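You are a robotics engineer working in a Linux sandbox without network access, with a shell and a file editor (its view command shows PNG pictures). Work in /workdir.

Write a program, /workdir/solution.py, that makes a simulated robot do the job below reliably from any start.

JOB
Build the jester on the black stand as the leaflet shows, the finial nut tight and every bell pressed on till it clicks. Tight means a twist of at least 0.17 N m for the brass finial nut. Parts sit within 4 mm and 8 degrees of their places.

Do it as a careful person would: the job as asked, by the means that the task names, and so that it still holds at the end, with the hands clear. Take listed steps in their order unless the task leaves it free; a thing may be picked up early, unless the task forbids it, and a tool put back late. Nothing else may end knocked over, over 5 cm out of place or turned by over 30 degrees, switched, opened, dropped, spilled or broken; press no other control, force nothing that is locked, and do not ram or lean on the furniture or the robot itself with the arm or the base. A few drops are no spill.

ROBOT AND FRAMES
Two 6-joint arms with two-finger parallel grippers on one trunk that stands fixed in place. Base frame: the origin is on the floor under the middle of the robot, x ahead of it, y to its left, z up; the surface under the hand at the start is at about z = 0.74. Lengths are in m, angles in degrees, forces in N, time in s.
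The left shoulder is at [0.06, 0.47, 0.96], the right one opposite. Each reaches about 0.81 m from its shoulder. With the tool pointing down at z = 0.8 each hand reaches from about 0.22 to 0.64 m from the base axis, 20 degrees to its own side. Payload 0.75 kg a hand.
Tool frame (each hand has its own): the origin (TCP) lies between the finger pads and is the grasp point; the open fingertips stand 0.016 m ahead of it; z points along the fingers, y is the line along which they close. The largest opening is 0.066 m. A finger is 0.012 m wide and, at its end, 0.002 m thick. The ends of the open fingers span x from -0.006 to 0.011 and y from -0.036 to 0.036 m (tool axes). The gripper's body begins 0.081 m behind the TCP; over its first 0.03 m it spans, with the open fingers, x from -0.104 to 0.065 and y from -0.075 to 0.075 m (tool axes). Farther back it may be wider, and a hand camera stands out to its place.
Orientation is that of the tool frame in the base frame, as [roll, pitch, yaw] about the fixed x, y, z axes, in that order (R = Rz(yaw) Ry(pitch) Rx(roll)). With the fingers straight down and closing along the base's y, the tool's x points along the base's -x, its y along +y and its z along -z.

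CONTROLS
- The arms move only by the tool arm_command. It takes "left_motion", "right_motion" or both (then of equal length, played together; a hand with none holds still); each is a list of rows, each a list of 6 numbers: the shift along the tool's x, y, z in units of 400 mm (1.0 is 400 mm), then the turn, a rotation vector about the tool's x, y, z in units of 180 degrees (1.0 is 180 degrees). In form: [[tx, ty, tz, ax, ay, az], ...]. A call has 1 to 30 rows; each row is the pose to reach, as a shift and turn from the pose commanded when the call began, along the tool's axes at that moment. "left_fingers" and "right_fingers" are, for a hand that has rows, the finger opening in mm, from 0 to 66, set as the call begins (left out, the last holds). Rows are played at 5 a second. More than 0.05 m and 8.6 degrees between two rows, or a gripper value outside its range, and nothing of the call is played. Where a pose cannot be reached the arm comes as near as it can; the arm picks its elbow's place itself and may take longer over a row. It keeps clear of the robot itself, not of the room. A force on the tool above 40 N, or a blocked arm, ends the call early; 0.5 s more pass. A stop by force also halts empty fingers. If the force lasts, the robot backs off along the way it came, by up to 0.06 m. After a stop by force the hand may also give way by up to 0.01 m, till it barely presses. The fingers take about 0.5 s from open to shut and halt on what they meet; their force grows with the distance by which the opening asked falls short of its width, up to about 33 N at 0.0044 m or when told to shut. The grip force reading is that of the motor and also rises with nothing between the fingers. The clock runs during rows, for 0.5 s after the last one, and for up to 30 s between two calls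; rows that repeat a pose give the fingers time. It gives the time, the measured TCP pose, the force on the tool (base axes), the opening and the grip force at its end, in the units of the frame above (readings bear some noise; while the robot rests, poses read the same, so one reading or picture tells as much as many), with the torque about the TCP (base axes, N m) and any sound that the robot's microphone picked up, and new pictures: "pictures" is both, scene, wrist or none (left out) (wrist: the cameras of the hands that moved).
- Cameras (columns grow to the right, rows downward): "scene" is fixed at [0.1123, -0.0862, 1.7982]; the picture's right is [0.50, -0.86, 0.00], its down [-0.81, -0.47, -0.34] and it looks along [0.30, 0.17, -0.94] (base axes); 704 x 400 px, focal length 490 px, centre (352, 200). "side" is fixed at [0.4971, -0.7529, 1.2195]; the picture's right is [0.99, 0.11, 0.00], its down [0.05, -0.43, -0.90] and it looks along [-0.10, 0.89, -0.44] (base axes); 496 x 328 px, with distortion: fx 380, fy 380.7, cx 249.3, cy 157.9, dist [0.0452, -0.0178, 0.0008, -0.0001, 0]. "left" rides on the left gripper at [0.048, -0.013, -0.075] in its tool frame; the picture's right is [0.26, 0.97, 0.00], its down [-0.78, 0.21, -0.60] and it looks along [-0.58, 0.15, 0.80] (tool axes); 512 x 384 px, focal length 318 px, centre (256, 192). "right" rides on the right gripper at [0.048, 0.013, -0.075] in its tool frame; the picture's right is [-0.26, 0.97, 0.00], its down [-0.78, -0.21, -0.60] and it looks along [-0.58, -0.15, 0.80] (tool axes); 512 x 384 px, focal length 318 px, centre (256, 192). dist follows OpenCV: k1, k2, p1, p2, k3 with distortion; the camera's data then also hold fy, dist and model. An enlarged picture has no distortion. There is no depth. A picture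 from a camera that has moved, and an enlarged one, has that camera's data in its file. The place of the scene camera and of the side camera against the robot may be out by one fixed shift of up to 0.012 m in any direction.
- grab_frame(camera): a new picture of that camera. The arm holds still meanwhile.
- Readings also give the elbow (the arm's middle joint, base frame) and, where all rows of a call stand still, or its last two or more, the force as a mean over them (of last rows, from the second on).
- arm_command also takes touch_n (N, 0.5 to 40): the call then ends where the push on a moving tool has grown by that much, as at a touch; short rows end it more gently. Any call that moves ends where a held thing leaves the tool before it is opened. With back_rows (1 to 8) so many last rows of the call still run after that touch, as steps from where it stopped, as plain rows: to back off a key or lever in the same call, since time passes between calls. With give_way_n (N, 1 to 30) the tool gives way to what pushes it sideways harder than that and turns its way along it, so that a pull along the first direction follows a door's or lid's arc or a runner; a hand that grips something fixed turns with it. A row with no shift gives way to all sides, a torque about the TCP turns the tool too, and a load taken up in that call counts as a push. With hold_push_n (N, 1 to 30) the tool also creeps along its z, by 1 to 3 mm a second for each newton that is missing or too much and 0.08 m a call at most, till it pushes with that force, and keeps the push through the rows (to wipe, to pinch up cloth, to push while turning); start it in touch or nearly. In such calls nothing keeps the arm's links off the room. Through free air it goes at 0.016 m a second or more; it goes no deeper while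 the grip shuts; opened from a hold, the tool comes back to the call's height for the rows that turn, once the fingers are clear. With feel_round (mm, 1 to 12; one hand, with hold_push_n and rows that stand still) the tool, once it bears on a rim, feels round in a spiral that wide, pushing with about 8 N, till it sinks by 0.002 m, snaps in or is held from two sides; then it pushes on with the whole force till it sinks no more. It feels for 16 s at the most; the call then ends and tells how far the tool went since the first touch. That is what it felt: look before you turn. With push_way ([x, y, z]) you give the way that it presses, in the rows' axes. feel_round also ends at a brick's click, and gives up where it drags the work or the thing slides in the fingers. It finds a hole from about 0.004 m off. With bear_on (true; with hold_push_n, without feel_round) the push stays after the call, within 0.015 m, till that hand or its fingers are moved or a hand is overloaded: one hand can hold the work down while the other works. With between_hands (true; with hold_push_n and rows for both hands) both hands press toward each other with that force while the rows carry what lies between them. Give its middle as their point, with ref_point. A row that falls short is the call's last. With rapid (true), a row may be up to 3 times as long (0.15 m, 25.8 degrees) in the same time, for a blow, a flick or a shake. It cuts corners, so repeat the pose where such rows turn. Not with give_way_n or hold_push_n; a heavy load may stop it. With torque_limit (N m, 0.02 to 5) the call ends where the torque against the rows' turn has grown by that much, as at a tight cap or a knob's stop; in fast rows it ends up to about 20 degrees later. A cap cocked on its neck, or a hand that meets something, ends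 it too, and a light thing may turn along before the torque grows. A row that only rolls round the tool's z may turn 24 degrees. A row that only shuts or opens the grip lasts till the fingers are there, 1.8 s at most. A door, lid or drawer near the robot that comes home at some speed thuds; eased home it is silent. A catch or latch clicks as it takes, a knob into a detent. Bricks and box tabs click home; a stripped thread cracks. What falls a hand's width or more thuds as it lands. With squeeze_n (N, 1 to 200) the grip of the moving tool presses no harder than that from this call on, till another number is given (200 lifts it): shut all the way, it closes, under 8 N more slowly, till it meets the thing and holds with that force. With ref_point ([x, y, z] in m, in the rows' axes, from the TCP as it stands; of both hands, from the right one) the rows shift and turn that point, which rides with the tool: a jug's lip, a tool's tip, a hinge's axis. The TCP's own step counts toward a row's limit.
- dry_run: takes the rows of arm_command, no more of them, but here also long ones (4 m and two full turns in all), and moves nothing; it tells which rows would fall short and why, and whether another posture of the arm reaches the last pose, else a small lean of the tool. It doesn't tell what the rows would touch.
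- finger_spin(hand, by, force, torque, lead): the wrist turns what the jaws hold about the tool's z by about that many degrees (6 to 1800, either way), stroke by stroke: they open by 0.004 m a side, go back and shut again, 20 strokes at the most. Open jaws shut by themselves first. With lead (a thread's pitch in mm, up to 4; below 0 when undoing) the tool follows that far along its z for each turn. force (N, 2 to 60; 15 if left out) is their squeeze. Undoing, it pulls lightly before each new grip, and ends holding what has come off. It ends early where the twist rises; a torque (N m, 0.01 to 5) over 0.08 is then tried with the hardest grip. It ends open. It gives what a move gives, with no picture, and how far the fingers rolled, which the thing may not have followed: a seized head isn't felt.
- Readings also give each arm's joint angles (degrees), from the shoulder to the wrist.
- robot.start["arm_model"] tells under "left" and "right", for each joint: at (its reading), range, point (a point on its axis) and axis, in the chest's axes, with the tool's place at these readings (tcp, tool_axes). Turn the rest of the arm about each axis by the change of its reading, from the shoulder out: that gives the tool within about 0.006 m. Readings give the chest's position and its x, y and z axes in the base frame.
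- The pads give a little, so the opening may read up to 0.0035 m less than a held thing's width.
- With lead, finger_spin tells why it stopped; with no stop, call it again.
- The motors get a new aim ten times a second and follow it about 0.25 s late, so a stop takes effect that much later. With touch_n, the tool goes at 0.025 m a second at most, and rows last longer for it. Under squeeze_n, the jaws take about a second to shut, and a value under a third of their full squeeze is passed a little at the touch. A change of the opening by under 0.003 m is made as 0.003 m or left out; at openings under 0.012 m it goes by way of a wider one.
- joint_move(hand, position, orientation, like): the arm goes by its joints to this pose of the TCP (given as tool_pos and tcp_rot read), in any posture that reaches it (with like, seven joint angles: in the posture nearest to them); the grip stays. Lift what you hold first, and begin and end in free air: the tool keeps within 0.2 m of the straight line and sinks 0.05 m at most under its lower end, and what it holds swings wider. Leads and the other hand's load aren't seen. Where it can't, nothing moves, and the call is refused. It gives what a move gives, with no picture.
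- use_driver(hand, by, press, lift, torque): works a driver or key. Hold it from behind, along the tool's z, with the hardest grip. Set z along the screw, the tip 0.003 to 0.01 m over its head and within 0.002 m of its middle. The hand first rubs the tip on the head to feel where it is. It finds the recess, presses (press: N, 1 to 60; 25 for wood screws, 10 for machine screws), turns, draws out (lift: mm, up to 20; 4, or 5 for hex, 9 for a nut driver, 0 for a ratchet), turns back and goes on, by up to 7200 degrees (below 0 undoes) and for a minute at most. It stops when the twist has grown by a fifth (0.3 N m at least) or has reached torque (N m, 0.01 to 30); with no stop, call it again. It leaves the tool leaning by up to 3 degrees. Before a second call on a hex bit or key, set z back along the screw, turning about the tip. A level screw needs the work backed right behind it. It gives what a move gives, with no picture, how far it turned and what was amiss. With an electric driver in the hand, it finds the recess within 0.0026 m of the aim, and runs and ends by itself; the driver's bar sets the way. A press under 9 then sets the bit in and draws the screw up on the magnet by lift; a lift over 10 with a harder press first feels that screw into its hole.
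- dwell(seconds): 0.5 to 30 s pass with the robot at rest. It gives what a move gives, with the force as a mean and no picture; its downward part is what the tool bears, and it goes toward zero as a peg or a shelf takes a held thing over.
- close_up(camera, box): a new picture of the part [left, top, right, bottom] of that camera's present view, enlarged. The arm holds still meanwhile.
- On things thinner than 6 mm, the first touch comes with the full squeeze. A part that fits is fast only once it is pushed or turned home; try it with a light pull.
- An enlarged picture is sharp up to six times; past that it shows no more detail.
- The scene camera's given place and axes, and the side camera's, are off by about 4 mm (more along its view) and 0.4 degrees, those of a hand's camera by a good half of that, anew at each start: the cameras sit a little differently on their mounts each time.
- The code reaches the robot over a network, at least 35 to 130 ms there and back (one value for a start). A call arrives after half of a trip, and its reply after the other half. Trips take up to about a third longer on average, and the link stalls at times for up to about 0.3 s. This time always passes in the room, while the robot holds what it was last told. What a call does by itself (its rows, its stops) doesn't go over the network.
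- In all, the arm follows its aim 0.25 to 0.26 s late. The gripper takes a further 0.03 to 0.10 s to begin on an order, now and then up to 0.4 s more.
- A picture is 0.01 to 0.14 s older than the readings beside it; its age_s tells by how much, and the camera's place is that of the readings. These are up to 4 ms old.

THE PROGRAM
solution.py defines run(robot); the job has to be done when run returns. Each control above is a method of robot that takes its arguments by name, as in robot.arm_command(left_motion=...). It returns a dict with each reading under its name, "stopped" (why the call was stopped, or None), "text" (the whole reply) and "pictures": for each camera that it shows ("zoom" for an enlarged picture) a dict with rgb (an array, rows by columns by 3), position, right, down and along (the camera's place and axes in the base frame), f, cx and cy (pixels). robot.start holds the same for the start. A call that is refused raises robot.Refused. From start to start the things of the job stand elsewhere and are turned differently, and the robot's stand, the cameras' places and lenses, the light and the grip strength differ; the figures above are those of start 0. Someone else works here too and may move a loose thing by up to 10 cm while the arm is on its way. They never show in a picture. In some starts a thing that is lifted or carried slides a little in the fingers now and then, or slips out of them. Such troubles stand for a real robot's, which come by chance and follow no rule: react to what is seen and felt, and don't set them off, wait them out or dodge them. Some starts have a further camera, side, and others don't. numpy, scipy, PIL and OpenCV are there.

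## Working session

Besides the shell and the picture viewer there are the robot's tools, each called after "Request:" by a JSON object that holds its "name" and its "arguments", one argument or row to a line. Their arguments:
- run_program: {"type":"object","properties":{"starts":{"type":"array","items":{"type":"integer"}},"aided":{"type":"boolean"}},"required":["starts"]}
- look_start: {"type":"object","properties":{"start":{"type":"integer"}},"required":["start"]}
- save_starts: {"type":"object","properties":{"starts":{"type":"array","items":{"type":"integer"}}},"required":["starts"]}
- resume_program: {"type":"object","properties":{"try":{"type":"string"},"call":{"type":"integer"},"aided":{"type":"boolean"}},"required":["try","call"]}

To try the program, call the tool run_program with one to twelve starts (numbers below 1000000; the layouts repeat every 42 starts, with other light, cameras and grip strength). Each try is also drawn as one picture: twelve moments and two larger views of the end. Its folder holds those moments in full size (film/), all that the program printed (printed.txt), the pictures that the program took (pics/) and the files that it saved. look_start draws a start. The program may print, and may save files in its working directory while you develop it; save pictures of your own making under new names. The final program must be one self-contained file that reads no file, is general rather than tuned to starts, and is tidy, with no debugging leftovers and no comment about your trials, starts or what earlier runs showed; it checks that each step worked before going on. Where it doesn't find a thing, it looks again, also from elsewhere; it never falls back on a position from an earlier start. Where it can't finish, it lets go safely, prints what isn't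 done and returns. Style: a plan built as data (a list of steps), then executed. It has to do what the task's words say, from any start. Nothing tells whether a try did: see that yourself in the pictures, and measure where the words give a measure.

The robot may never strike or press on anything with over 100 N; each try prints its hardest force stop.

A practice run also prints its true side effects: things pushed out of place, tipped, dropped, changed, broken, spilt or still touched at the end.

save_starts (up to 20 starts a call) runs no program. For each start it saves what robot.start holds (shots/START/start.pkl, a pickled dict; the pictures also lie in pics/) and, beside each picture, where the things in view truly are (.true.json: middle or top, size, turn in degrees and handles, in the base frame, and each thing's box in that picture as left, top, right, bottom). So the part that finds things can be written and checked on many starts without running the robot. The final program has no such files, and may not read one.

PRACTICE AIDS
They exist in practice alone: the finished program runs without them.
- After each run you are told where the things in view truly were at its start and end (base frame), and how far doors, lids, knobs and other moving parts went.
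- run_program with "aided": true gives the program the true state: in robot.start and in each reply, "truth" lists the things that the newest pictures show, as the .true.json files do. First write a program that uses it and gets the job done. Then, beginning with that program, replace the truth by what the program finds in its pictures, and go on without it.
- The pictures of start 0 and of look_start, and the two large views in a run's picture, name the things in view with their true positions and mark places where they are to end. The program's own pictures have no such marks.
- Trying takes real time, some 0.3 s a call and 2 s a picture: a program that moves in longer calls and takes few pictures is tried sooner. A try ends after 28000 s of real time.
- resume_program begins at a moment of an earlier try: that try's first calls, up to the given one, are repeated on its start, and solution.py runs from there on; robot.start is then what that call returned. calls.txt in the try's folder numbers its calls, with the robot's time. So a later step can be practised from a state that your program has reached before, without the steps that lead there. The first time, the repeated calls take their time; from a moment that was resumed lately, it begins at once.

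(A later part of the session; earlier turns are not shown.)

```bash
cd /workdir && diff src_042/l_fitting.py src/l_fitting.py; cat b.sh; cat exp/o.py; cat exp/trace.py
```

```text
100a101,102
> ROCKING_ROUND = np.r_[ring_of(DEG, 6), [[DEG, 0], [0, 0]]] @ [X, Y]
> PRESSES = [(7, 0), (8, 3.5), (9.5, 7), (11, 3.5), (13, 6), (16, 3), (19, 3)]
119c121,122
<         arm.heard = ''
---
>         self.host_at_rest = host.pose
>         bench.sounds.clear()
145c148
<         return self.arm.clicked or self.height < min(self.place.entry - 8 * MM, 0.03) and not self.is_astray
---
>         return self.bench.clicked or self.height < min(self.place.entry - 8 * MM, 0.03) and not self.is_astray
222c225,226
<         if seen.share > 0.5 * host.kind.clarity and host.kind is not STAND:
---
>         dangles = carry(seen.pose - self.host_at_rest, self.place.mouth)[2] > 6 * MM
>         if seen.share > 0.5 * host.kind.clarity and host.kind is not STAND and not dangles:
229a234,237
>     def bear(self, tool, force):
>         """Goes to a pose while pressing down."""
>         self.arm.play(self.arm.led(self.arm.line(tool), self.arm.load(self.point, -force * Z)))
> 
232c240
<         arm, height, twist = self.arm, self.height, self.twist
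---
>         height, twist = self.height, self.twist
235c243
<             arm.play(arm.led(arm.line(self.tool(height)), arm.load(self.point, -8 * Z)))
---
>             self.bear(self.tool(height), 8)
243c251
<             if self.height < goal + 1.4 * MM or self.arm.clicked or self.is_astray:
---
>             if self.height < goal + 1.4 * MM or self.bench.clicked or self.is_astray:
306,320c314,329
< def press_bell(guide, hardest):
<     """Presses ever harder, toward the host's own seat and tipping along with it, till the bell clicks or slips."""
<     arm, start, creep = guide.arm, guide.arm.pose, guide.creep
<     pinch = carry(start, PINCH)
<     lever = pinch - origin(guide.host.pose)
<     inward = -unit(lever * [1, 1, 0])
<     for force, rocking in [(force, 0) for force in range(7, hardest + 1, 3)] + [(hardest - 2, 4)]:
<         moved = carry(arm.pose, PINCH) - pinch
<         way = 0.5 * unit(lever)[2] * ramp(moved @ inward, 3 * MM, 0.5 * MM) * inward - Z
<         tool = frame(np.cross(lever, moved) / dot(lever, lever), pinch + moved * Z) @ shift(-pinch) @ start
<         sideways = np.r_[ring_of(rocking, 8 if rocking else 1), np.zeros((2, 2))] @ [X, Y]
<         arm.exert(arm.chain.joints(tool), PINCH, force * way + sideways)
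<         if not arm.clicked and force > 7:
<             check_grip(guide.bench, arm)
<         if arm.clicked or guide.slip > 16 * DEG or guide.is_awry or norm(guide.creep - creep) > 3 * MM:
---
> def press_bell(guide):
>     """Presses ever harder, tipping along with the host and rocking round, as a bell clicks only when square to its pin."""
>     bench, arm, bell, creep = guide.bench, guide.arm, guide.thing, guide.creep
>     foot, upright = origin(bell.pose), frame(rotvec_of(arm.pose))
>     lever = foot - origin(guide.host.pose)
>     for force, rocking in PRESSES:
>         guide.press(force)
>         moved = origin(bell.pose) - foot
>         for tilt in rocking * ROCKING_ROUND[:8 if rocking else 1]:
>             if bench.clicked or norm(origin(bell.pose) - foot) > 0.015:
>                 return
>             tool = frame(np.cross(lever, moved) / dot(lever, lever) + tilt, foot + moved) @ upright @ shift(-guide.point)
>             guide.bear(tool, force)
>         if not bench.clicked:
>             check_grip(bench, arm)
>         if bench.clicked or guide.slip > 18 * DEG or guide.is_awry or norm(guide.creep - creep) > 4 * MM:
324,355d332
< def is_fast(guide):
<     """Tries by a light pull whether a bell is home although no click was heard."""
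<     arm, rest, start = guide.arm, guide.host.pose, guide.arm.pose
<     for _ in range(2):
<         if guide.height < 4.5 * MM:
<             arm.slide((7 * MM - guide.height) * Z, 2 * MM)
<     if origin(arm.pose - start)[2] < 3 * MM:
<         return False
<     guide.take_bearings()
<     if guide.height > 2.5 * MM or norm(guide.miss[:2]) > 2.5 * MM:
<         return False
<     guide.bench.follow(guide.host, rest)
<     arm.glide(start, 2 * MM)
<     guide.press(7)
<     return True
< 
< 
< def press_home(guide, attempt):
<     """Presses a bell up to three times, as long as the cameras show it square on its pin; tells whether it is on."""
<     for hardest in (19, 22, 25):
<         guide.take_bearings()
<         centred = norm(guide.miss[:2]) < (1.3 + 0.4 * attempt) * MM and guide.slip < 10 * DEG
<         if not centred or guide.is_awry or guide.height > guide.place.entry + (1 + attempt) * MM:
<             break
<         caught = guide.height < 3 * MM
<         press_bell(guide, hardest)
<         if guide.arm.clicked or not caught or guide.slip > 10 * DEG:
<             break
<         guide.arm.glide(guide.tool(MM), 2 * MM)
<     return guide.arm.clicked or is_fast(guide)
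< 
< 
359c336,341
<         if guide.arm.clicked or press_home(guide, attempt):
---
>         if not guide.bench.clicked:
>             guide.take_bearings()
>             centred = norm(guide.miss[:2]) < (1.3 + 0.4 * attempt) * MM and guide.slip < 10 * DEG
>             if centred and guide.height < guide.place.entry + (1 + attempt) * MM:
>                 press_bell(guide)
>         if guide.bench.clicked:
cd /workdir; cat src/?_*.py exp/dev0.py "$@" > solution.py && python3 -c "import ast;ast.parse(open('solution.py').read())"
MAXSET=12
import sys
_R=[None]; _t0=time.time(); STOP=None; PROFILE=False; RESUMES={}; SHOW=True
_print0=print
def print(*a): _print0('%4d'%_R[0].n,*a)
def _v(x): return '['+' '.join('%.1f'%v for v in x)+']'
def _name(shape): return ([k.name for k in STOCK if k.shape is shape]+['?'])[0]
_fit=fit; _refit=Bench.refit
def refit(B,t,fr,pictures,poses=None,shape=None):
    f=_refit(B,t,fr,pictures,poses,shape); who=sys._getframe(1).f_code.co_name
    if who in ('reach_for','sight_host','is_seated','follow_host','take_bearings','align','look','follow_rack','find_stand'):
        print('  ',who,t.kind.name,'%.2f'%f.share,_v(gap(t.pose,f.pose)/U6),'#%d'%_k[0])
        if SHOW and (who!='align' or f.share<.5*t.kind.clarity): show(who+' '+t.kind.name,pictures,[(shape or t.kind.shape,f.pose)],B.bodies(t))
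    return f
Bench.refit=refit
_views=Bench.views
def views(s,*a,**k): r=list(_views(s,*a,**k)); s_last[:]=r; return r
s_last=[]; Bench.views=views
_inspect=inspect
def inspect(B,t):
    m=t.middle
    try: _inspect(B,t)
    finally:
      if s_last:
        f=_fit(*t.body,free(.1*MM,0),s_last[1],B.bodies(t),1); print('   inspect',t.kind.name,'%.2f'%f.share,_v(t.middle/MM),'moved %.1f tilt %.0f'%(norm(m-t.middle)/MM,np.arccos(min(1,t.pose[2,2]))/DEG),'#%d'%_k[0]); show('inspect',s_last[1],[t.body],B.bodies(t))
_cg=fit_grip
def fit_grip(B,a,ps):
    g=a.grip; t=a.held
    try: return _cg(B,a,ps)
    finally:
        sh=SLIT_BELLS.get(t.kind,t.kind.shape); f=_fit(sh,a.pose@a.grip,free(.1*MM,0),ps,B.bodies(t),1); d=shift(-PINCH)@a.grip@inverse(g)@shift(PINCH)
        print('   grip%d %.2f'%(len(ps),f.share),_v(gap(np.eye(4),d)/U6),'w %.1f'%(a.width/MM),'#%d'%_k[0]); show('grip',ps,[(sh,a.pose@a.grip)],B.bodies(t))
_tb=Guide.take_bearings
def _bear(s): _tb(s); print('   bearings',_v(s.miss/MM),'slip %.0f'%(s.slip/DEG),'vantages',len(s.vantages))
Guide.take_bearings=_bear
_br=Guide.bear
def _bear2(s,T,F):
    _br(s,T,F); L=sys._getframe(1).f_locals
    if 'rocking' in L:
        out=unit(L['lever']*[1,1,0]); M=np.array([out,np.cross(Z,out),Z])
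        print('    rock',F,'lean',_v((M@np.cross(L['tilt'],Z))[:2]/DEG),'at',_v(M@(origin(s.thing.pose)-L['foot'])/MM),'F',_v(M@s.arm.force),'y',_v(M@s.arm.pose[:3,1]),'CLICK'*s.bench.clicked)
Guide.bear=_bear2
_wg=Guide.wriggle
def _wrig(s): r=_wg(s); print('    wriggle',r,_v(s.twist/DEG),_v(s.miss/MM)); return r
Guide.wriggle=_wrig
_fs=follow_face
def follow_face(B,a):
    S=B.those(STAND)[0]; p=S.pose; _fs(B,a); print('   follow_face',_v(gap(p,S.pose)/U6),'#%d'%_k[0]); show('stand',s_last[0],[t.body for t in B.things if t.host or t is S])
_co=close_on
def close_on(B,a,t,g,*x):
    T=t.pose@g.frame; print('  take',a.side,t.kind.name,'cost %.1f w %.0f/%.0f lean %.0f tilt %.0f'%(g.cost,g.width/MM,g.opening/MM,np.arccos(-T[2,2])/DEG,np.arcsin(abs(T[2,1]))/DEG),_v(carry(g.frame,PINCH)/MM))
    _co(B,a,t,g,*x); print('   shut w %.1f'%(a.width/MM),_v((carry(a.grip@g.frame,FINGERTIP)-FINGERTIP)/MM))
_sink=Guide.sink
def sink(s,h,*a):
    m=s.miss; r=_sink(s,h,*a); print('   sink',_v(m/MM),'->',_v(s.miss/MM),r,'F',_v(s.arm.force),'lean %.0f'%(np.arccos(-s.arm.pose[2,2])/DEG)); return r
Guide.sink=sink
_press=Guide.press
def press(s,F): _press(s,F); print('    press',F,_v(s.miss/MM),'F',_v(s.arm.force))
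Guide.press=press
def _wrap(name):
    f=globals()[name]
    def g(*a,**k): print(' ',name); return f(*a,**k)
    globals()[name]=g
for _n in ('relay','set_down','hand_over','look_for','free_hands','draw_out','find_stand'): _wrap(_n)
_af=open('arms.txt','w'); _note=Arm.note
def note(s,r):
    _note(s,r)
    if _R[0] and hasattr(s,'aim'): _af.write('%d %s q %s tip %s F %s w %.1f\n'%(_R[0].n,s.side[0],'['+' '.join('%.2f'%v for v in s.q/DEG)+']',_v(carry(s.pose,FINGERTIP)/MM),_v(s.force),s.width/MM)); _af.flush()
Arm.note=note
_play=Arm.play
def play(s,*a,**k):
    _play(s,*a,**k); _af.write('      %s goal-q %s tipgoal %s\n'%(sys._getframe(1).f_code.co_name,'['+' '.join('%.2f'%v for v in (s.goal-s.q)/DEG)+']',_v(carry(s.chain.tool(s.goal),FINGERTIP)/MM)))
Arm.play=play
class Halt(Exception): pass
MAXSET=99; _fh=free_hands; _ns=[0]
def free_hands(B):
    if sys._getframe(1).f_code.co_name=='stand_back': return _fh(B)
    _ns[0]+=1
    _save(B,B.robot,'setback')
    if _ns[0]>MAXSET: raise Halt
    _fh(B)
_fo=fit_one
def fit_one(B,place,host):
    if any(t.host and t.kind is place.kind and norm(origin(t.pose-host.pose@place.seat))<.01 for t in B.things): return
    if STOP and place.kind.name.endswith(STOP): raise Halt
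    print('FIT',place.kind.name,'t %.0f real %.0f'%(B.arms[0].reply['t'],time.time()-_t0)); _fo(B,place,host); B.arms[0].fingers(None,1); save(B,B.robot,place.kind.name)
_st=screw_tight
def screw_tight(B,place,host):
    if not getattr(B,'tight',0): print('SCREW t %.0f real %.0f'%(B.arms[0].reply['t'],time.time()-_t0)); _st(B,place,host); B.tight=1; B.arms[0].fingers(None,1); save(B,B.robot,'tight')
for _s in PLAN: _s.action=globals()[_s.action.__name__]
def _yaw(n): return ([t['yaw'] for t in _R[0].truth if n in t['name']]+[np.nan])[0]
_tl=Turner.look
def _look(s):
    sh=s.bench.shoot; ps=[]; s.bench.shoot=lambda *x: ps.append(sh(*x)) or ps[-1]
    try: h,t=_tl(s)
    finally: del s.bench.shoot; show('look',ps,[s.crown.body,s.nut.body],s.bench.bodies(s.crown,s.nut))
    print('   look %.0f lean %.0f h %.2f turned %.1f yaw %.1f'%(np.ptp(s.angles)/DEG,np.arcsin(s.grasp[0,2])/DEG,h/MM,t/DEG,azimuth(s.crown.pose[:3,0])/DEG),_v(origin(s.nut.pose)/MM),'TRUE nut %.1f crown %.1f stand %.1f'%(_yaw('nut'),_yaw('crown'),_yaw('stand')),'#%d'%(_k[0]-1)); return h,t
Turner.look=_look
_tf=Turner.feel
def _feel(s,p,e): r=_tf(s,p,e); print('   feel',p,' '.join('%.0f'%(100*t) for t in r)); return r
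Turner.feel=_feel
_ex=Arm.exert
def _exert(s,q,p,F):
    m=carry(s.pose,PINCH); _ex(s,q,p,F)
    if sys._getframe(1).f_code.co_name not in ('press',): print('    push',_v(F[0]),_v((carry(s.pose,PINCH)-m)/MM),'F',_v(s.force))
Arm.exert=_exert
_sv,_ms,_run,_Bench=survey,measure_stand,run,Bench
def survey(B):
    if not B.things: _sv(B); print('found',len(B.things))
def measure_stand(B):
    if not getattr(B,'measured',0): _ms(B); B.measured=1; B.arms[0].fingers(None,1); save(B,B.robot,'stand')
def resumed(robot):
    import glob
    t=robot.start['t']; n=os.getcwd().split('_start')[-1]
    dt,f=min((abs(float(open(f).read())-t),f[:-2]) for f in glob.glob(f'/workdir/runs/*_start{n}/ck_*.pkl.t'))
    print('RESUME',f,dt); assert dt<3
    globals()['RESUME']=f; return restore(robot)
_save=save
def save(B,robot,name): _save(B,robot,name); open(f'ck_{robot.n:04d}.pkl.t','w').write(str(B.arms[0].reply['t']))
def run(robot):
    robot=_R[0]=Spy(robot)
    if robot.start['t']>0:
        B=resumed(robot); Bench.__init__=lambda s,r: s.__dict__.update({'setbacks':0,'dice':np.random.default_rng(0),**B.__dict__})
    import cProfile,pstats; pr=cProfile.Profile(time.process_time)
    if PROFILE: pr.enable()
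    try: _run(robot)
    except Halt: pass
    except Exception: print(traceback.format_exc()); raise
    print('END real %.0f cpu %.0f'%(time.time()-_t0,time.process_time()))
    if PROFILE: pr.disable(); pr.dump_stats('prof')
```

```bash
cd /workdir && cat src/f_arm.py src/i_handling.py
```

```text
# ---------------------------------------------------------------- driving an arm

STIFFNESS = np.array([160, 250, 230, 75, 75, 10])
LEARNING = np.array([0.45, 0.6, 0.6, 0.4, 0.4, 0.3])
LARGEST_BIAS = np.array([0.2, 1.2, 1, 0.45, 0.45, 0.45]) * DEG


class Arm:
    """Moves one arm along joint paths, making up for the friction in its joints."""

    def __init__(self, robot, side, sounds):
        self.robot, self.side, self.sounds = robot, side, sounds
        start = robot.start
        mount = inverse(self.read_pose(start)) @ stated_pose(start['pictures'][side])
        self.chain = Chain(start['arm_model'][side], np.round(start['chest position'], 3), mount)
        self.held = self.grip = None
        self.note(start)
        self.aim = self.q
        self.lag = np.zeros(6)
        self.bias = np.zeros((2, 6))
        self.forward = np.ones(6, int)
        self.gain = np.ones(3)
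        self.sightings = []

    def read_pose(self, reply):
        angles = Rotation.from_euler('xyz', reply[self.side + '_tcp_rot'], degrees=True)
        return frame(angles.as_rotvec(), reply[self.side + '_tool_pos'])

    def note(self, reply):
        self.reply = reply
        self.q = self.chain.read_joints(self.read_pose(reply))
        self.width = reply[self.side + '_gripper_width']
        self.force = np.array(reply.get(self.side + '_mean force', reply[self.side + '_force']))
        self.wrench = np.r_[self.force, reply[self.side + '_torque']]
        self.sounds.add(str(reply.get('heard')))
        if self.held:
            self.held.pose = self.pose @ self.grip

    @property
    def pose(self):
        return self.chain.tool(self.q)

    @property
    def is_empty(self):
        return self.width < 3 * MM

    def take_aim(self):
        """Commands the aim outright: rows only add to the commanded pose, which a row that falls short changes."""
        pose = self.chain.tool(self.aim, true=False)
        with contextlib.suppress(self.robot.Refused):
            self.note(self.robot.joint_move(
                hand=self.side, position=origin(pose).tolist(), like=self.reply[self.side + '_joint angles'],
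                orientation=Rotation.from_matrix(pose[:3, :3]).as_euler('xyz', degrees=True).tolist()))

    def play(self, aims, opening=None, **options):
        """Sends joint aims as rows."""
        aims = self.paced([self.aim] + list(aims), 0.045, 8 * DEG)
        if opening is not None:
            options[self.side + '_fingers'] = float(np.clip(opening / MM, 0, 66))
        for first in range(0, len(aims), 30):
            batch = aims[first:first + 30]
            moves = inverse(self.chain.tool(self.aim, true=False)) @ self.chain.tool(batch, true=False)
            options[self.side + '_motion'] = np.hstack([origin(moves) / 0.4, rotvec_of(moves) / np.pi]).tolist()
            self.note(self.robot.arm_command(**options))
            self.aim = batch[-1]
            if self.reply['stopped']:
                self.aim, self.lag = self.q, np.zeros(6)
                raise Setback('the %s arm was stopped: %s' % (self.side, self.reply['stopped']))

    def paced(self, path, length, angle):
        """The path after its first point, in steps no longer than given."""
        steps = []
        for a, b in zip(path, path[1:]):
            poses = self.chain.tool(np.linspace(a, b, 9))
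            pieces = 8 * gap(poses[:-1], poses[1:])
            count = max(norm(pieces[:, :3], axis=1).max() / length, norm(pieces[:, 3:], axis=1).max() / angle,
                        abs(b - a).max() / angle)
            steps.extend(np.linspace(a, b, int(count) + 2)[1:])
        return np.array(steps)

    def dead_band(self, q):
        """How far the aim leads each joint when it turns backward, and when it turns forward."""
        frames = self.chain.frames(q)
        load = norm(((origin(frames[3]) + origin(frames[6])) / 2 - self.chain.shoulder)[:2])
        return np.array([[-0.16, -0.9 - 3.1 * load, -0.75, -0.2, -0.18, -0.2],
                         [0.16, -0.17, -0.05, 0.2, 0.18, 0.2]]) * DEG + self.bias

    @property
    def goal(self):
        """The joint angles last asked for."""
        return self.aim - self.lag

    def load(self, point, forces):
        """How far the aim has to lead the joints for a point of the tool to exert these forces."""
        return forces @ self.chain.jacobian(self.q, point)[:3] / STIFFNESS

    def led(self, path, load=0.):
        """Aims that make the joints follow the path in spite of their friction, and not creep where they rest."""
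        aims, last, rested = [], self.goal, 0
        for q in path:
            rested, band = np.where(abs(q - last) > 1e-5, 0, rested + 1), self.dead_band(q) + load
            self.forward = np.where(rested, self.forward, q > last)
            self.lag = np.select([rested == 0, rested > 3], [band[self.forward, range(6)], band.mean(0)], self.lag)
            aims.append(q + self.lag)
            last = q
        return aims

    def follow(self, path, pace=0.04, **options):
        """Goes through the joint angles of the path, slowing down at each."""
        steps, last = [], self.goal
        for q in path:
            leg = np.r_[[last], self.paced([last, q], pace, 7 * DEG)]
            steps += list(leg[1:-1]) + [q + share * (leg[-2] - q) for share in (0.4, 0.1, 0)]
            last = q
        return self.play(self.led(steps + [last] * 2), **options)

    def line(self, end, count=4):
        """Joint angles along the straight way from the pose last asked for, as far as the joints allow."""
        start = self.chain.tool(self.goal)
        path = self.chain.joints(nudged(start, np.linspace(0, 1, count + 1)[1:, None] * gap(start, end)))
        return np.clip(path, JOINT_LIMITS[0] - 4 * DEG, JOINT_LIMITS[1] + 4 * DEG)

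    def glide(self, end, pace=0.005, **options):
        length = norm(gap(self.chain.tool(self.goal), end) * [1, 1, 1, 0.1, 0.1, 0.1])
        path = self.line(end, int(length / pace) + 2)
        easing = [path[-1] + share * (path[-2] - path[-1]) for share in (0.4, 0.1, 0)]
        return self.play(self.led(list(path[:-1]) + easing), **options)

    def slide(self, by, pace=0.005, **options):
        return self.glide(shift(by) @ self.chain.tool(self.goal), pace, **options)

    def fingers(self, opening, rows=4, **options):
        """Stays where it is, pushing on nothing, and sets the fingers."""
        self.lag = self.dead_band(self.q).mean(0)
        self.play([self.q + self.lag] * rows, opening, **options)

    def ease(self):
        self.fingers(None, 2)

    def exert(self, q, point, forces):
        """Aims so far beyond a posture that a point of the tool, if held up there, exerts these forces in turn."""
        here, lower = self.chain.joints(shift([0 * Z, -5 * MM * Z]) @ self.chain.tool(q))
        self.forward = (lower > here - 1e-6).astype(int)
        lags = self.dead_band(q)[self.forward, range(6)] + self.load(point, forces)
        self.lag = lags[-1]
        self.play(q + lags)

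    def learn(self, q):
        """Corrects the dead band by how far the free arm has stopped from a posture."""
        self.bias[self.forward, range(6)] += np.clip(LEARNING * (q - self.q), -0.3 * DEG, 0.3 * DEG)
        self.bias = np.clip(self.bias, -LARGEST_BIAS, LARGEST_BIAS)

    def settle(self, pose, way, point=FINGERTIP, within=0.4 * MM, tries=5):
        """Closes in on a pose, each joint turning as it will further along the way, till a point is in line."""
        q, onward = self.chain.joints(shift([0 * way, 8 * MM * way]) @ pose)
        if leeway(q) < -4 * DEG:
            raise Setback('the %s arm does not reach there' % self.side)
        least = np.array([0.3, 0.3, 0.4, 0.7, 0.7, 0.8]) * DEG
        run_up = np.where(onward < q - 1e-6, -1, 1) * np.maximum(abs(onward - q), least)
        for _ in range(tries):
            start = list(self.paced([self.goal, q - 1.3 * run_up], 0.008, 4 * DEG))
            self.play(self.led(start + [q - run_up * share for share in (1.3, 1, 0.6, 0.3, 0.12, 0.03, 0, 0)]))
            self.learn(q)
            miss = carry(self.pose, point) - carry(pose, point)
            if norm(np.cross(miss, way)) < within and abs(miss @ way) < 3 * within:
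                break
        return miss

    def bodies(self, q=None, width=None):
        """The shapes of the fingers, the palm and the forearm, each with its pose."""
        frames = self.chain.frames(self.q if q is None else q)
        half = (self.width if width is None else width) / 2
        return ([(FINGERS[side], frames[6] @ shift(side * half * Y)) for side in FINGERS]
                + [(PALM, frames[6]), (FOREARM, frames[3] @ shift(-self.chain.fore * X))])


# ---------------------------------------------------------------- choosing grasps

LIFT = 0.03
STAND_OFF = 0.045
LEAST_ROOM = 0.6 * MM
DETOUR = 5.


def backed(pose, distance):
    return pose @ shift(-np.multiply.outer(distance, Z))


def spins(count):
    return turn(Z, np.arange(count) * 2 * np.pi / count)


def present_grasp(arm):
    width = np.array([arm.width + 2 * MM])
    return Grasps(inverse(arm.grip)[None], width, np.minimum(width + 7 * MM, FULLY_OPEN), np.zeros(1))


def rough_strain(arm, tools, grace=0.):
    """The strain of a stack of tool poses, quickly reckoned; infinite where the palm would be in the table."""
    strains = np.full(tools.shape[:-2], np.inf)
    lowest = (tools[..., 2, :3] @ PALM.quads[:, 0].T).min(-1) + tools[..., 2, 3]
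    wrists = origin(tools) - arm.chain.hand * tools[..., :3, 2] - arm.chain.shoulder
    possible = (lowest > TABLE_Z + 6 * MM) & (norm(wrists, axis=-1) < arm.chain.upper + arm.chain.fore + 0.03)
    if possible.any():
        strains[possible] = strain(arm.chain.joints(tools[possible], rounds=1), grace)
    return strains


class Holds:
    """How well an arm can hold a thing by each of some grasps, at any of some poses and lifted from there."""

    def __init__(self, bench, arm, thing, grasps, poses, rise):
        last_resort = grasps is thing.kind.makeshifts and bench.setbacks > 1
        self.arm, self.rise, self.room = arm, rise, Room(bench, arm, bench.bodies(thing), last_resort)
        self.grasps, self.poses = grasps, np.reshape(poses, (-1, 4, 4))
        tools = self.poses[:, None] @ grasps.frame
        self.grace = GRACE * (grasps is not thing.kind.grasps)
        self.strains = sum(rough_strain(arm, at, self.grace) / 2 for at in (tools, shift(rise * Z) @ tools))
        self.strains += bench.whims(len(grasps.cost))
        for side in FINGERS:
            n, k = np.nonzero(self.strains < np.inf)
            fingers = tools[n, k] @ shift(side * grasps.opening[k, None] / 2 * Y)
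            touching = self.room.room_for(carry(fingers, thinned(FINGERS[side].points, 8 * MM))) < LEAST_ROOM
            self.strains[n[touching], k[touching]] = np.inf
        self.costs = self.strains.min(0)
        self.cramps = {}

    def cramp(self, tool, grasp):
        """The cost of the nearness of other things to the hand; infinite if it would touch them."""
        lifts = shift(np.linspace(0, self.rise, int(self.rise / 0.015) + 2)[:, None] * Z) @ tool
        q = self.arm.chain.joints(np.r_[backed(tool, np.array([0, 0.01, 0.025, STAND_OFF])), lifts])
        room = self.room.clearance(q[:4], grasp.opening).min() if leeway(q).min() > -self.grace else 0
        if room > LEAST_ROOM:
            room = min(room, self.room.clearance(q[4:], grasp.width).min())
        return 0.2 + (3.5 * MM / room) ** 1.7 if room > LEAST_ROOM else np.inf

    def handiness(self, bench, thing, poses):
        """For each pose in which the thing might lie, about what it costs to bring it here from there."""
        totals = self.grasps.cost + self.costs
        some = np.argsort(totals)[:1500:1 + len(totals) // 1000]
        picks = Holds(bench, self.arm, thing, self.grasps[some], poses, LIFT)
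        return np.minimum((picks.strains + totals[some]).min(1), 15 + 3 * bench.dice.random(len(poses)))

    def best(self, k):
        """The least cost of holding by one grasp, and the pose for it."""
        best = np.inf, None
        for n in np.argsort(self.strains[:, k]):
            if self.strains[n, k] + 0.2 >= best[0]:
                break
            tool = self.poses[n] @ self.grasps.frame[k]
            key = tuple(np.round(tool.ravel(), 4))
            if key not in self.cramps:
                self.cramps[key] = self.cramp(tool, self.grasps[k])
            best = cheapest([best, (self.strains[n, k] + self.cramps[key], self.poses[n])])
        return best


def best_grasp(*holds, patience=300):
    """The cost of the grasp that suits all the holds best, and that grasp."""
    least = holds[0].grasps.cost + sum(hold.costs for hold in holds)
    best = np.inf, None
    for k in np.argsort(least)[:patience]:
        cost = least[k]
        if cost + 0.3 >= best[0]:
            break
        for hold in holds:
            cost = cost + hold.best(k)[0] - hold.costs[k] if cost < best[0] else np.inf
        best = cheapest([best, (cost, holds[0].grasps[k])])
    return best


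def open_place(room, y):
    """A point over the bench, low and near the robot, with space for both hands round it."""
    places = lattice(np.arange(0.3, 0.46, 0.03), [y], MAT_Z + np.arange(0.1, 0.3, 0.02))
    return places[np.argmin(places @ [1.5, 0, 1] - 3 * np.minimum(room.tree.query(places)[0], 0.11))]


class Meeting:
    """How well a thing held by each of some grasps can be passed in the air to the hand that is to seat it."""

    def __init__(self, bench, thing, grasps, puts):
        self.bench, self.thing, self.grasps, self.puts = bench, thing, grasps, puts
        self.taker, self.giver = puts.arm, bench.other(puts.arm)
        self.grace, self.margin = (GRACE, 3 * MM) if self.giver.held else (0, 6 * MM)
        places = [open_place(puts.room, y) for y in (-0.08, 0, 0.08)]
        turns = attitudes(thing.kind, 90) @ shift(-thing.kind.shape.middle)
        self.poses = (shift(places)[:, None] @ turns).reshape(-1, 4, 4)
        self.takes = []
        for k in np.argsort(puts.grasps.cost + puts.costs)[np.unique(np.geomspace(1, 600, 70).astype(int)) - 1]:
            take, cost = puts.grasps[k], puts.best(k)[0]
            if cost < np.inf:
                self.takes.append((cost + take.cost + rough_strain(self.taker, self.poses @ take.frame), take))
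        self.costs = np.full(len(grasps.cost), min((costs.min() for costs, _ in self.takes), default=np.inf) + 2)

    def best(self, k):
        """The least cost for one grasp of the giver's, the thing's pose at the meeting, and the taker's grasp."""
        given = self.grasps.frame[k]
        hand, strains = cKDTree(carry(given, HAND)), rough_strain(self.giver, self.poses @ given, self.grace)
        options = []
        for costs, take in self.takes:
            if norm(carry(given, FINGERTIP) - carry(take.frame, FINGERTIP)) > 9 * MM + self.margin:
                apart = hand.query(carry(take.frame, HAND), distance_upper_bound=0.02)[0].min()
                if apart > self.margin:
                    totals = costs + strains + 8 * MM / apart
                    options += [(totals[n], self.poses[n], take) for n in np.argsort(totals)[:4] if totals[n] < np.inf]
        for cost, pose, take in sorted(options, key=lambda option: option[0])[:12]:
            giving = self.giver.chain.joints(backed(pose @ given, np.array([0, STAND_OFF])))
            taking = self.taker.chain.joints(backed(pose @ take.frame, np.array([0, STAND_OFF])))
            others, offering = self.bench.bodies(self.thing), self.giver.bodies(giving[0])[2:]
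            if (min(leeway(giving).min(), leeway(taking).min()) > -self.grace
                    and self.puts.room.room_for(carry(pose, self.thing.kind.shape.skin)) > 4 * self.margin
                    and Room(self.bench, self.giver, others).clearance(giving, 0.03).min() > 4 * self.margin
                    and Room(self.bench, self.taker, others + offering).clearance(taking, 0.03).min() > 4 * self.margin):
                return cost, pose, take
        return np.inf, None, None


def steady_attitudes(arm):
    """Sets of attitudes in which the held thing may be let go: a horn lying flat, others ever less upright."""
    if arm.held.kind in HORNS:
        return [turn(X, np.array([90, -90]) * DEG)]
    tilts = range(0, 109, 18) if arm.held.kind.lean > 90 else [0]
    return [turn(unit(arm.grip[1, :3] * [1, 1, 0]), np.unique([-tilt, tilt]) * DEG) for tilt in tilts]


def resting_poses(bench, holder, arms):
    """Sets of poses for setting a held thing down where the mat is free and the arms reach it, the best first."""
    thing, shape = holder.held, holder.held.kind.shape
    spots = carry(bench.mat, lattice(np.arange(-0.15, 0.151, 0.015), np.arange(-0.39, 0.391, 0.015), [0]))
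    taken = cKDTree(np.concatenate([carry(pose, other.skin)[:, :2] for other, pose in bench.bodies(thing)]))
    room = (taken.query(spots[:, :2])[0] - shape.radius) * bench.on_mat(spots, 0.025 + shape.radius / 2)
    costs = 0.05 / np.clip(room, 1e-6, 0.08) + sum((norm(spots - arm.chain.shoulder, axis=1) / 0.6) ** 6 for arm in arms)
    safe, as_held = steady_attitudes(holder) + [[frame(rotvec_of(thing.lay))]], [frame(rotvec_of(thing.pose))]
    for lifts, families in [([0, 3], safe)] * 2 + [([0, 6, 15, 25], safe + [as_held])] * 3:
        spot = spots[costs.argmin()]
        costs[norm(spots - spot, axis=1) < 0.05] += 1
        for family, lift in itertools.product(families, lifts):
            turns = np.concatenate([spins(ROUND) @ attitude for attitude in family])
            low = swing(turns, shape.skin)[..., 2].min(-1) - lift * MM
            yield shift(spot - swing(turns, shape.middle) * [1, 1, 0] - low[:, None] * Z) @ turns
```

```bash
cd /workdir && cat src/k_hands.py src/n_plan.py
```

```text
# ---------------------------------------------------------------- taking, passing and setting down

PINCH = FINGERTIP - 4 * MM * Z
EXACT = 0.05 * MM


def reach_for(bench, arm, thing, grasp):
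    """Takes a last look at a thing and brings the fingers to it; returns its pose."""
    kind = thing.kind
    bench.make_way_for(arm)
    arm.fingers(grasp.opening)
    bench.travel(arm, arm.chain.joints(backed(thing.pose @ grasp.frame, STAND_OFF)))
    bench.sight_grid(arm)
    picture = bench.shoot(arm, thing.middle, kind.shape.radius + 8 * MM)
    metres, degrees = (1.5 * MM, 2.5) if bench.other(arm).held else ([1.5 * MM, 1.5 * MM, 0.3 * MM], [0.7, 0.7, 1.5])
    seen = bench.refit(thing, free(metres, degrees, about=thing.middle - origin(thing.pose)), [picture])
    if seen.share < 0.45 * kind.clarity:
        raise Setback('the %s has moved' % kind.name)
    tool = seen.pose @ grasp.frame
    arm.glide(backed(tool, 0.03))
    arm.settle(backed(tool, 0.02), tool[:3, 2], within=0.6 * MM)
    arm.glide(tool, 3 * MM)
    if norm(carry(arm.pose, FINGERTIP) - carry(tool, FINGERTIP)) > 4 * MM:
        raise Setback('the fingers do not get round the %s' % kind.name)
    return seen.pose


def close_on(bench, arm, thing, grasp, squeeze=200):
    pose = reach_for(bench, arm, thing, grasp)
    arm.fingers(0, 7, squeeze_n=squeeze)
    if arm.width < 0.8 * grasp.width - 3 * MM:
        raise Setback('the fingers missed the %s' % thing.kind.name)
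    grip = inverse(arm.pose) @ pose
    arm.held, arm.grip = thing, shift(-carry(grip @ grasp.frame, PINCH)[1] * Y) @ grip


def slit_poses(arm, picture):
    """For places along the fingers, the pose of the held bell that lays the slits in its top on dark lines."""
    bell, pose = arm.held.kind, arm.pose @ arm.grip
    centre, radius = carry(pose, bell.shape.middle), bell.grasps.width[0] / 2
    sight = origin(picture.pose) - centre
    pixels = MM * picture.focal / norm(sight)
    light = np.log(cv2.GaussianBlur(picture.rgb.mean(2), (0, 0), 0.15 * pixels) + 8)
    disc = cv2.getStructuringElement(cv2.MORPH_ELLIPSE, (2 * int(0.9 * pixels) + 1,) * 2)
    lines = cv2.GaussianBlur(ramp(cv2.morphologyEx(light, cv2.MORPH_BLACKHAT, disc), 0.15, 0.6), (0, 0), 0.25 * pixels)
    pitch, roll, yaw = lattice(range(-150, 151, 5), range(-24, 25, 6), range(-42, 43, 6)).T * DEG
    turns = turn(arm.pose[:3, 1], pitch) @ turn(arm.pose[:3, 0], roll) @ frame(rotvec_of(pose)) @ turn(Z, yaw)
    spokes = swing(turns, swing(tool_axes(*lattice(range(0, 360, 90), range(4, 56, 7)).T * DEG), -Z))
    facing = ramp(spokes @ unit(sight), 0.2, 0.5)
    for middle in centre + np.outer(np.r_[0:-13:-1.5, 1.5, 3] * MM, arm.pose[:3, 2]):
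        marks = dot(sample(lines, picture.project(middle + radius * spokes)) - 0.2, facing) + np.cos(pitch) - roll ** 2
        yield shift(middle) @ turns[marks.argmax()] @ shift(-bell.shape.middle)


def slipped_poses(arm):
    """The held thing's supposed pose, and those after the turns that it may make between the fingers."""
    wide = arm.held.kind.lean > 90
    slips = lattice([0, -20, 20], [0, -20, 20, -40, 40], [0, -22, 22]) if wide else np.outer([0, -12, 12], Y)
    return arm.pose @ frame(slips * DEG, PINCH) @ shift(-PINCH) @ arm.grip


def fit_grip(bench, arm, pictures):
    """Finds out from pictures how the held thing sits in the fingers."""
    thing, kind = arm.held, arm.held.kind
    if arm.is_empty:
        raise Setback('the %s has left the fingers' % kind.name)
    poses = list(slit_poses(arm, pictures[0])) if kind in BELLS else slipped_poses(arm)
    freedom = free([MM, 0.4 * MM, MM], [2, 3, 2], arm.pose, swing(arm.pose, PINCH - origin(arm.grip)))
    seen = bench.refit(thing, freedom, pictures, poses[:1], SLIT_BELLS.get(kind))
    if kind in BELLS or seen.share < 0.9 * kind.clarity:
        other = bench.refit(thing, freedom * (1 if kind in BELLS else 3), pictures, poses, SLIT_BELLS.get(kind))
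        seen = seen.or_else(other, 1.25)
    if seen.share < 0.45 * kind.clarity:
        raise Setback('the %s is not made out in the fingers' % kind.name)
    thing.pose, arm.grip = seen.pose, inverse(arm.pose) @ seen.pose


def check_grip(bench, arm):
    """Looks at the held thing; returns the picture."""
    picture = bench.shoot(arm, arm.held.middle, min(arm.held.kind.shape.radius + 12 * MM, 0.055))
    picture.slack = EXACT
    fit_grip(bench, arm, [picture])
    return picture


def draw_out(bench, arm, rack):
    """Draws a horn upright out of the loose rack; where that comes along, it goes back and tries at a slight lean."""
    horn, start = arm.held, arm.pose

    def look():
        check_grip(bench, arm)
        seen = bench.refit(rack, free(2.5 * MM, 1.5, about=tenon - origin(rack.pose)), [bench.shoot(arm)])
        return carry(seen.pose @ inverse(rack.pose), tenon)[2] if seen.share > 0.4 * RACK.clarity else np.nan

    def go(height):
        arm.glide(frame(lean, tenon + height * Z) @ upright @ inverse(arm.grip), 2 * MM)

    tenon = carry(horn.pose, -TENON / 2 * MM * Z)
    rest, leans = look(), itertools.cycle(np.r_[[0 * Z], np.c_[ring_of(2.5 * DEG, 4), [0] * 4]])
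    tenon, upright = carry(horn.pose, -TENON / 2 * MM * Z), turn(Z, azimuth(horn.pose[:3, 0])) @ shift(TENON / 2 * MM * Z)
    lean, drawn = next(leans), 0.
    for _ in range(10):
        go(drawn + 8 * MM)
        if look() > rest + 3 * MM:
            lean = next(leans)
            go(max(drawn - 2 * MM, 0))
        drawn = horn.pose[2, 3] - tenon[2] - TENON / 2 * MM
        if drawn > (TENON + 2) * MM:
            return follow_rack(bench, rack, [bench.shoot(arm)])
    arm.glide(start, 2 * MM)
    let_go(arm)
    raise Setback('the %s sticks in the rack' % horn.kind.name)


def lift_off(bench, arm):
    """Takes the held thing straight up till it is free."""
    thing, end = arm.held, shift(lift_for(bench, arm.held) * Z) @ arm.pose
    for rack in bench.those(RACK) * (thing.kind in HORNS):
        if (abs(carry(inverse(rack.pose) @ thing.pose, -TENON * MM * Z)) < [0.015, 0.1, 0.02]).all():
            draw_out(bench, arm, rack)
    arm.glide(end)


def pick_up(bench, arm, thing, grasp, squeeze=200):
    thing.lay = thing.pose
    close_on(bench, arm, thing, grasp, squeeze)
    lift_off(bench, arm)
    arm.fingers(0, 2, squeeze_n=200)
    check_grip(bench, arm)


def lift_for(bench, thing):
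    """How far a thing has to go straight up to be free."""
    post = carry(bench.those(STAND)[0].pose, POST_TOP * MM * Z) - origin(thing.pose)
    return max(LIFT, post[2] + 0.015) if norm(post[:2]) < 10 * MM else LIFT


def let_go(arm):
    arm.held = None
    arm.fingers(arm.width + 10 * MM)
    arm.glide(backed(arm.pose, STAND_OFF), 4 * MM)


def set_down(bench, arm, puts=None):
    """Sets the held thing down where it will be easy to take again, for these puts if any are given."""
    thing = arm.held
    for poses in resting_poses(bench, arm, [arm, puts.arm] if puts and thing.kind not in HORNS else bench.arms):
        holds = Holds(bench, arm, thing, present_grasp(arm), poses, LIFT)
        if holds.best(0)[0] < np.inf:
            holds.strains += puts.handiness(bench, thing, poses)[:, None] if puts else 0
            pose = holds.best(0)[1]
            tool = pose @ inverse(arm.grip)
            with contextlib.suppress(NoWay):
                bench.make_way_for(arm)
                bench.travel(arm, arm.chain.joints(shift(LIFT * Z) @ tool))
                arm.settle(shift(8 * MM * Z) @ tool, -Z, within=1.5 * MM)
                arm.glide(shift(-1.5 * MM * Z) @ tool, 2 * MM)
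                return let_go(arm)
    raise Setback('there is no way to set the %s down' % thing.kind.name)


def hand_over(bench, giver, puts):
    thing, taker = giver.held, puts.arm
    cost, pose, grasp = Meeting(bench, thing, present_grasp(giver), puts).best(0)
    if cost == np.inf:
        raise Setback('the %s cannot be passed on as it is held' % thing.kind.name)
    bench.travel(giver, giver.chain.joints(pose @ inverse(giver.grip)))
    check_grip(bench, giver)
    close_on(bench, taker, thing, grasp)
    let_go(giver)
    check_grip(bench, taker)
    bench.park(giver)


def easiest_pick(bench, thing):
    """The cost, the grasp and the arm for just getting hold of a thing, be it awkwardly."""
    return cheapest((*best_grasp(Holds(bench, arm, thing, grasps, thing.pose, lift_for(bench, thing))), arm)
                    for arm in bench.arms for grasps in (thing.kind.grasps, thing.kind.makeshifts))


def relay(bench, thing, puts=None):
    """Moves a thing to a handier place on the mat."""
    cost, grasp, arm = easiest_pick(bench, thing)
    if cost == np.inf:
        raise Setback('neither hand can get hold of the %s' % thing.kind.name)
    pick_up(bench, arm, thing, grasp, 12)
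    set_down(bench, arm, puts)


def fetch(bench, thing, seats, rise, sight_seat):
    """Gets a thing into a hand that can seat it, by way of the other hand or the mat if need be; returns that arm."""
    kind = thing.kind
    for detour in DETOUR * np.array([1, 3, 20, 20]):
        inspect(bench, thing)
        picks = {arm: Holds(bench, arm, thing, kind.grasps, thing.pose, lift_for(bench, thing)) for arm in bench.arms}
        puts = {arm: Holds(bench, arm, thing, kind.grasps, seats, rise) for arm in bench.arms}
        put_cost, _, fitter = cheapest((*best_grasp(puts[arm]), arm) for arm in bench.arms)
        if put_cost == np.inf:
            raise Setback('neither hand can bring the %s to its place' % kind.name)
        ways = [(*best_grasp(picks[arm], puts[arm]), arm, arm) for arm in bench.arms]
        if kind in HORNS and cheapest(ways)[0] > DETOUR:
            ways += [(*best_grasp(picks[giver], Meeting(bench, thing, kind.grasps, puts[taker]), patience=50), giver, taker)
                     for giver, taker in itertools.permutations(bench.arms) if picks[giver].costs.min() < np.inf]
        cost, grasp, picker, arm = cheapest(ways)
        if cost < DETOUR or cost < easiest_pick(bench, thing)[0] + put_cost + detour:
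            sight_seat(arm)
            pick_up(bench, picker, thing, grasp)
            if picker is not arm:
                hand_over(bench, picker, puts[arm])
            return arm
        relay(bench, thing, puts[fitter])
    raise Setback('the %s does not come to lie handily' % kind.name)


# ---------------------------------------------------------------- the plan

@dataclass
class Place:
    """A seat for a kind of thing in its host's frame; entry: the height over it at which the two first meet."""
    kind: Kind
    host: Kind
    seat: np.ndarray
    entry: float
    fasten: object = slide_home

    @property
    def tip(self):
        """The point of the thing that meets its host first."""
        return -TENON * MM * Z * (self.kind in HORNS)

    @property
    def mouth(self):
        """The point of the host that the tip meets."""
        return carry(self.seat, self.tip + self.entry * Z)

    @property
    def rise(self):
        return self.entry + 0.018

    @property
    def turns(self):
        return self.seat @ spins(max(self.kind.symmetry, STAND.symmetry * (self.host is STAND)))


@dataclass
class Step:
    words: str
    action: object
    places: list


def on_post(kind, height):
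    return [Place(kind, STAND, shift(height * MM * Z), (POST_TOP - height) * MM)]


def loose(bench, kind, place):
    """A loose thing of a kind: the one that is at the place already, or else the handiest."""
    if bench.misses(kind):
        look_for(bench, kind)
    return min((thing for thing in bench.those(kind) if not thing.host), key=lambda thing: (
        norm(origin(thing.pose) - place) > 0.015,
        thing.tries + norm(thing.middle - bench.nearest_arm(thing.middle).chain.shoulder)))


def measure_stand(bench):
    """Finds out how the square post is turned."""
    stand = loose(bench, STAND, origin(bench.mat))
    try:
        sight_host(bench, bench.nearest_arm(stand.middle), stand, 0.14 * Z)
    except Setback:
        bench.forget(stand)
        raise


def clear_space(bench, place, stand):
    """Moves aside the small things that the ruff would cover, unless that proves too hard."""
    def is_covered(thing):
        skin = carry(inverse(stand.pose) @ thing.pose, thing.kind.shape.skin)
        return thing.kind.lean > 90 and norm(skin[:, :2], axis=1).min() < place.kind.shape.radius + 8 * MM

    for thing in list(filter(is_covered, bench.things)) * (bench.setbacks < 4):
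        inspect(bench, thing)
        if is_covered(thing):
            relay(bench, thing)


def is_filled(bench, place, host):
    """Whether a place has its thing, be it one that was lost over it."""
    thing = Thing(place.kind, host.pose @ place.seat, host)
    if any(other.host and norm(other.middle - thing.middle) < 0.015 for other in bench.those(place.kind)):
        return True
    lost = [phantom for phantom in bench.phantoms
            if phantom.kind is place.kind and norm(origin(phantom.pose - thing.pose)[:2]) < 0.04]
    if not lost or not bench.misses(place.kind):
        return False
    arm = bench.nearest_arm(thing.middle)
    bench.things.append(thing)
    try:
        sight_host(bench, arm, host, place.mouth)
        seated = is_seated(bench, arm, thing, host, place.seat)
    finally:
        bench.things.remove(thing)
    if seated:
        bench.phantoms.remove(lost[-1])
        bench.things.append(Thing(place.kind, thing.pose, None if place.kind in BELLS else host))
    return seated and place.kind not in BELLS


def fit_one(bench, place, host):
    """Fetches one thing, fastens it in its place and makes sure that it is there."""
    if is_filled(bench, place, host):
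        return
    thing = loose(bench, place.kind, origin(host.pose @ place.seat))
    thing.tries += 1
    arm = fetch(bench, thing, host.pose @ place.turns, place.rise, lambda arm: sight_host(bench, arm, host, place.mouth))
    guide = Guide(bench, arm, place, host)
    guide.line_up()
    try:
        place.fasten(guide)
    finally:
        if thing.kind in BELLS and bench.clicked:
            arm.held, thing.host, thing.pose = None, host, guide.seat
    arm.ease()
    let_go(arm)
    if not thing.host and not is_seated(bench, arm, thing, host, place.seat):
        raise Setback('the %s is not in its place' % thing.kind.name)
    thing.host = host


PLAN = [
    Step('clear the space round the stand', clear_space, on_post(RUFF, 38)),
    Step('put the ruff on the post', fit_one, on_post(RUFF, 38)),
    Step('press the silver bells on the ruff', fit_one,
         [Place(SILVER_BELL, RUFF, shift(at * MM), PIN_LENGTH * MM, click_on) for at in RUFF_PINS]),
    Step('put the frill on the post', fit_one, on_post(FRILL, 54)),
    Step('put the head on the post', fit_one, on_post(HEAD, 67)),
    Step('put the crown on the post', fit_one, on_post(CROWN, 123)),
    Step('set the nut on the thread', fit_one, [Place(NUT, CROWN, shift(28 * MM * Z), 5 * MM, set_on_thread)]),
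    Step('screw the nut tight', screw_tight, [Place(NUT, CROWN, shift(22 * MM * Z), 6 * MM)]),
    Step('stand the horns in the crown', fit_one,
         [Place(kind, CROWN, spin @ shift(CROWN_HOLE * MM), TENON * MM) for kind, spin in zip(HORNS * 2, spins(4))]),
    Step('press the gold bells on the horns', fit_one,
         [Place(GOLD_BELL, horn, shift(HORN_PIN * MM), PIN_LENGTH * MM, click_on) for horn in HORNS]),
]


def free_hands(bench):
    """After a setback: backs off, and sets down what is still held."""
    for arm in sorted(bench.arms, key=lambda arm: bool(arm.held)):
        arm.fingers(0 if arm.held else None)
        if arm.held and arm.is_empty:
            bench.forget(arm.held)
            arm.held = None
        if arm.held:
            lift_off(bench, arm)
            with contextlib.suppress(Setback):
                check_grip(bench, arm)
            set_down(bench, arm)
        elif Room(bench, arm).clearance(arm.q, arm.width) < 0.012:
            let_go(arm)
        arm.take_aim()


def stand_back(bench):
    free_hands(bench)
    for arm in bench.arms:
        bench.park(arm)


def persist(bench, action, *arguments, tries=12):
    """Does something, starting afresh with free hands after each setback; tells whether it got done."""
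    for bench.setbacks in range(tries):
        try:
            if bench.setbacks:
                free_hands(bench)
            action(bench, *arguments)
            return True
        except (Setback, bench.robot.Refused) as setback:
            print('Setback:', setback)
    return False


def carry_out(bench, step):
    """Fills a step's places, the farthest first, as the nearer things would be in the way."""
    shoulder = bench.nearest_arm(bench.those(STAND)[0].middle).chain.shoulder
    jobs = [(place, host) for place in step.places for host in bench.those(place.host)]
    jobs.sort(key=lambda job: -norm(origin(job[1].pose @ job[0].seat) - shoulder))
    return all(persist(bench, step.action, *job) for job in jobs)


def run(robot):
    bench, to_do = Bench(robot), list(PLAN)
    if persist(bench, survey, tries=2) and persist(bench, measure_stand):
        while to_do and carry_out(bench, to_do[0]):
            print('Done:', to_do.pop(0).words)
    persist(bench, stand_back, tries=3)
    for step in to_do:
        print('Not done:', step.words)
```

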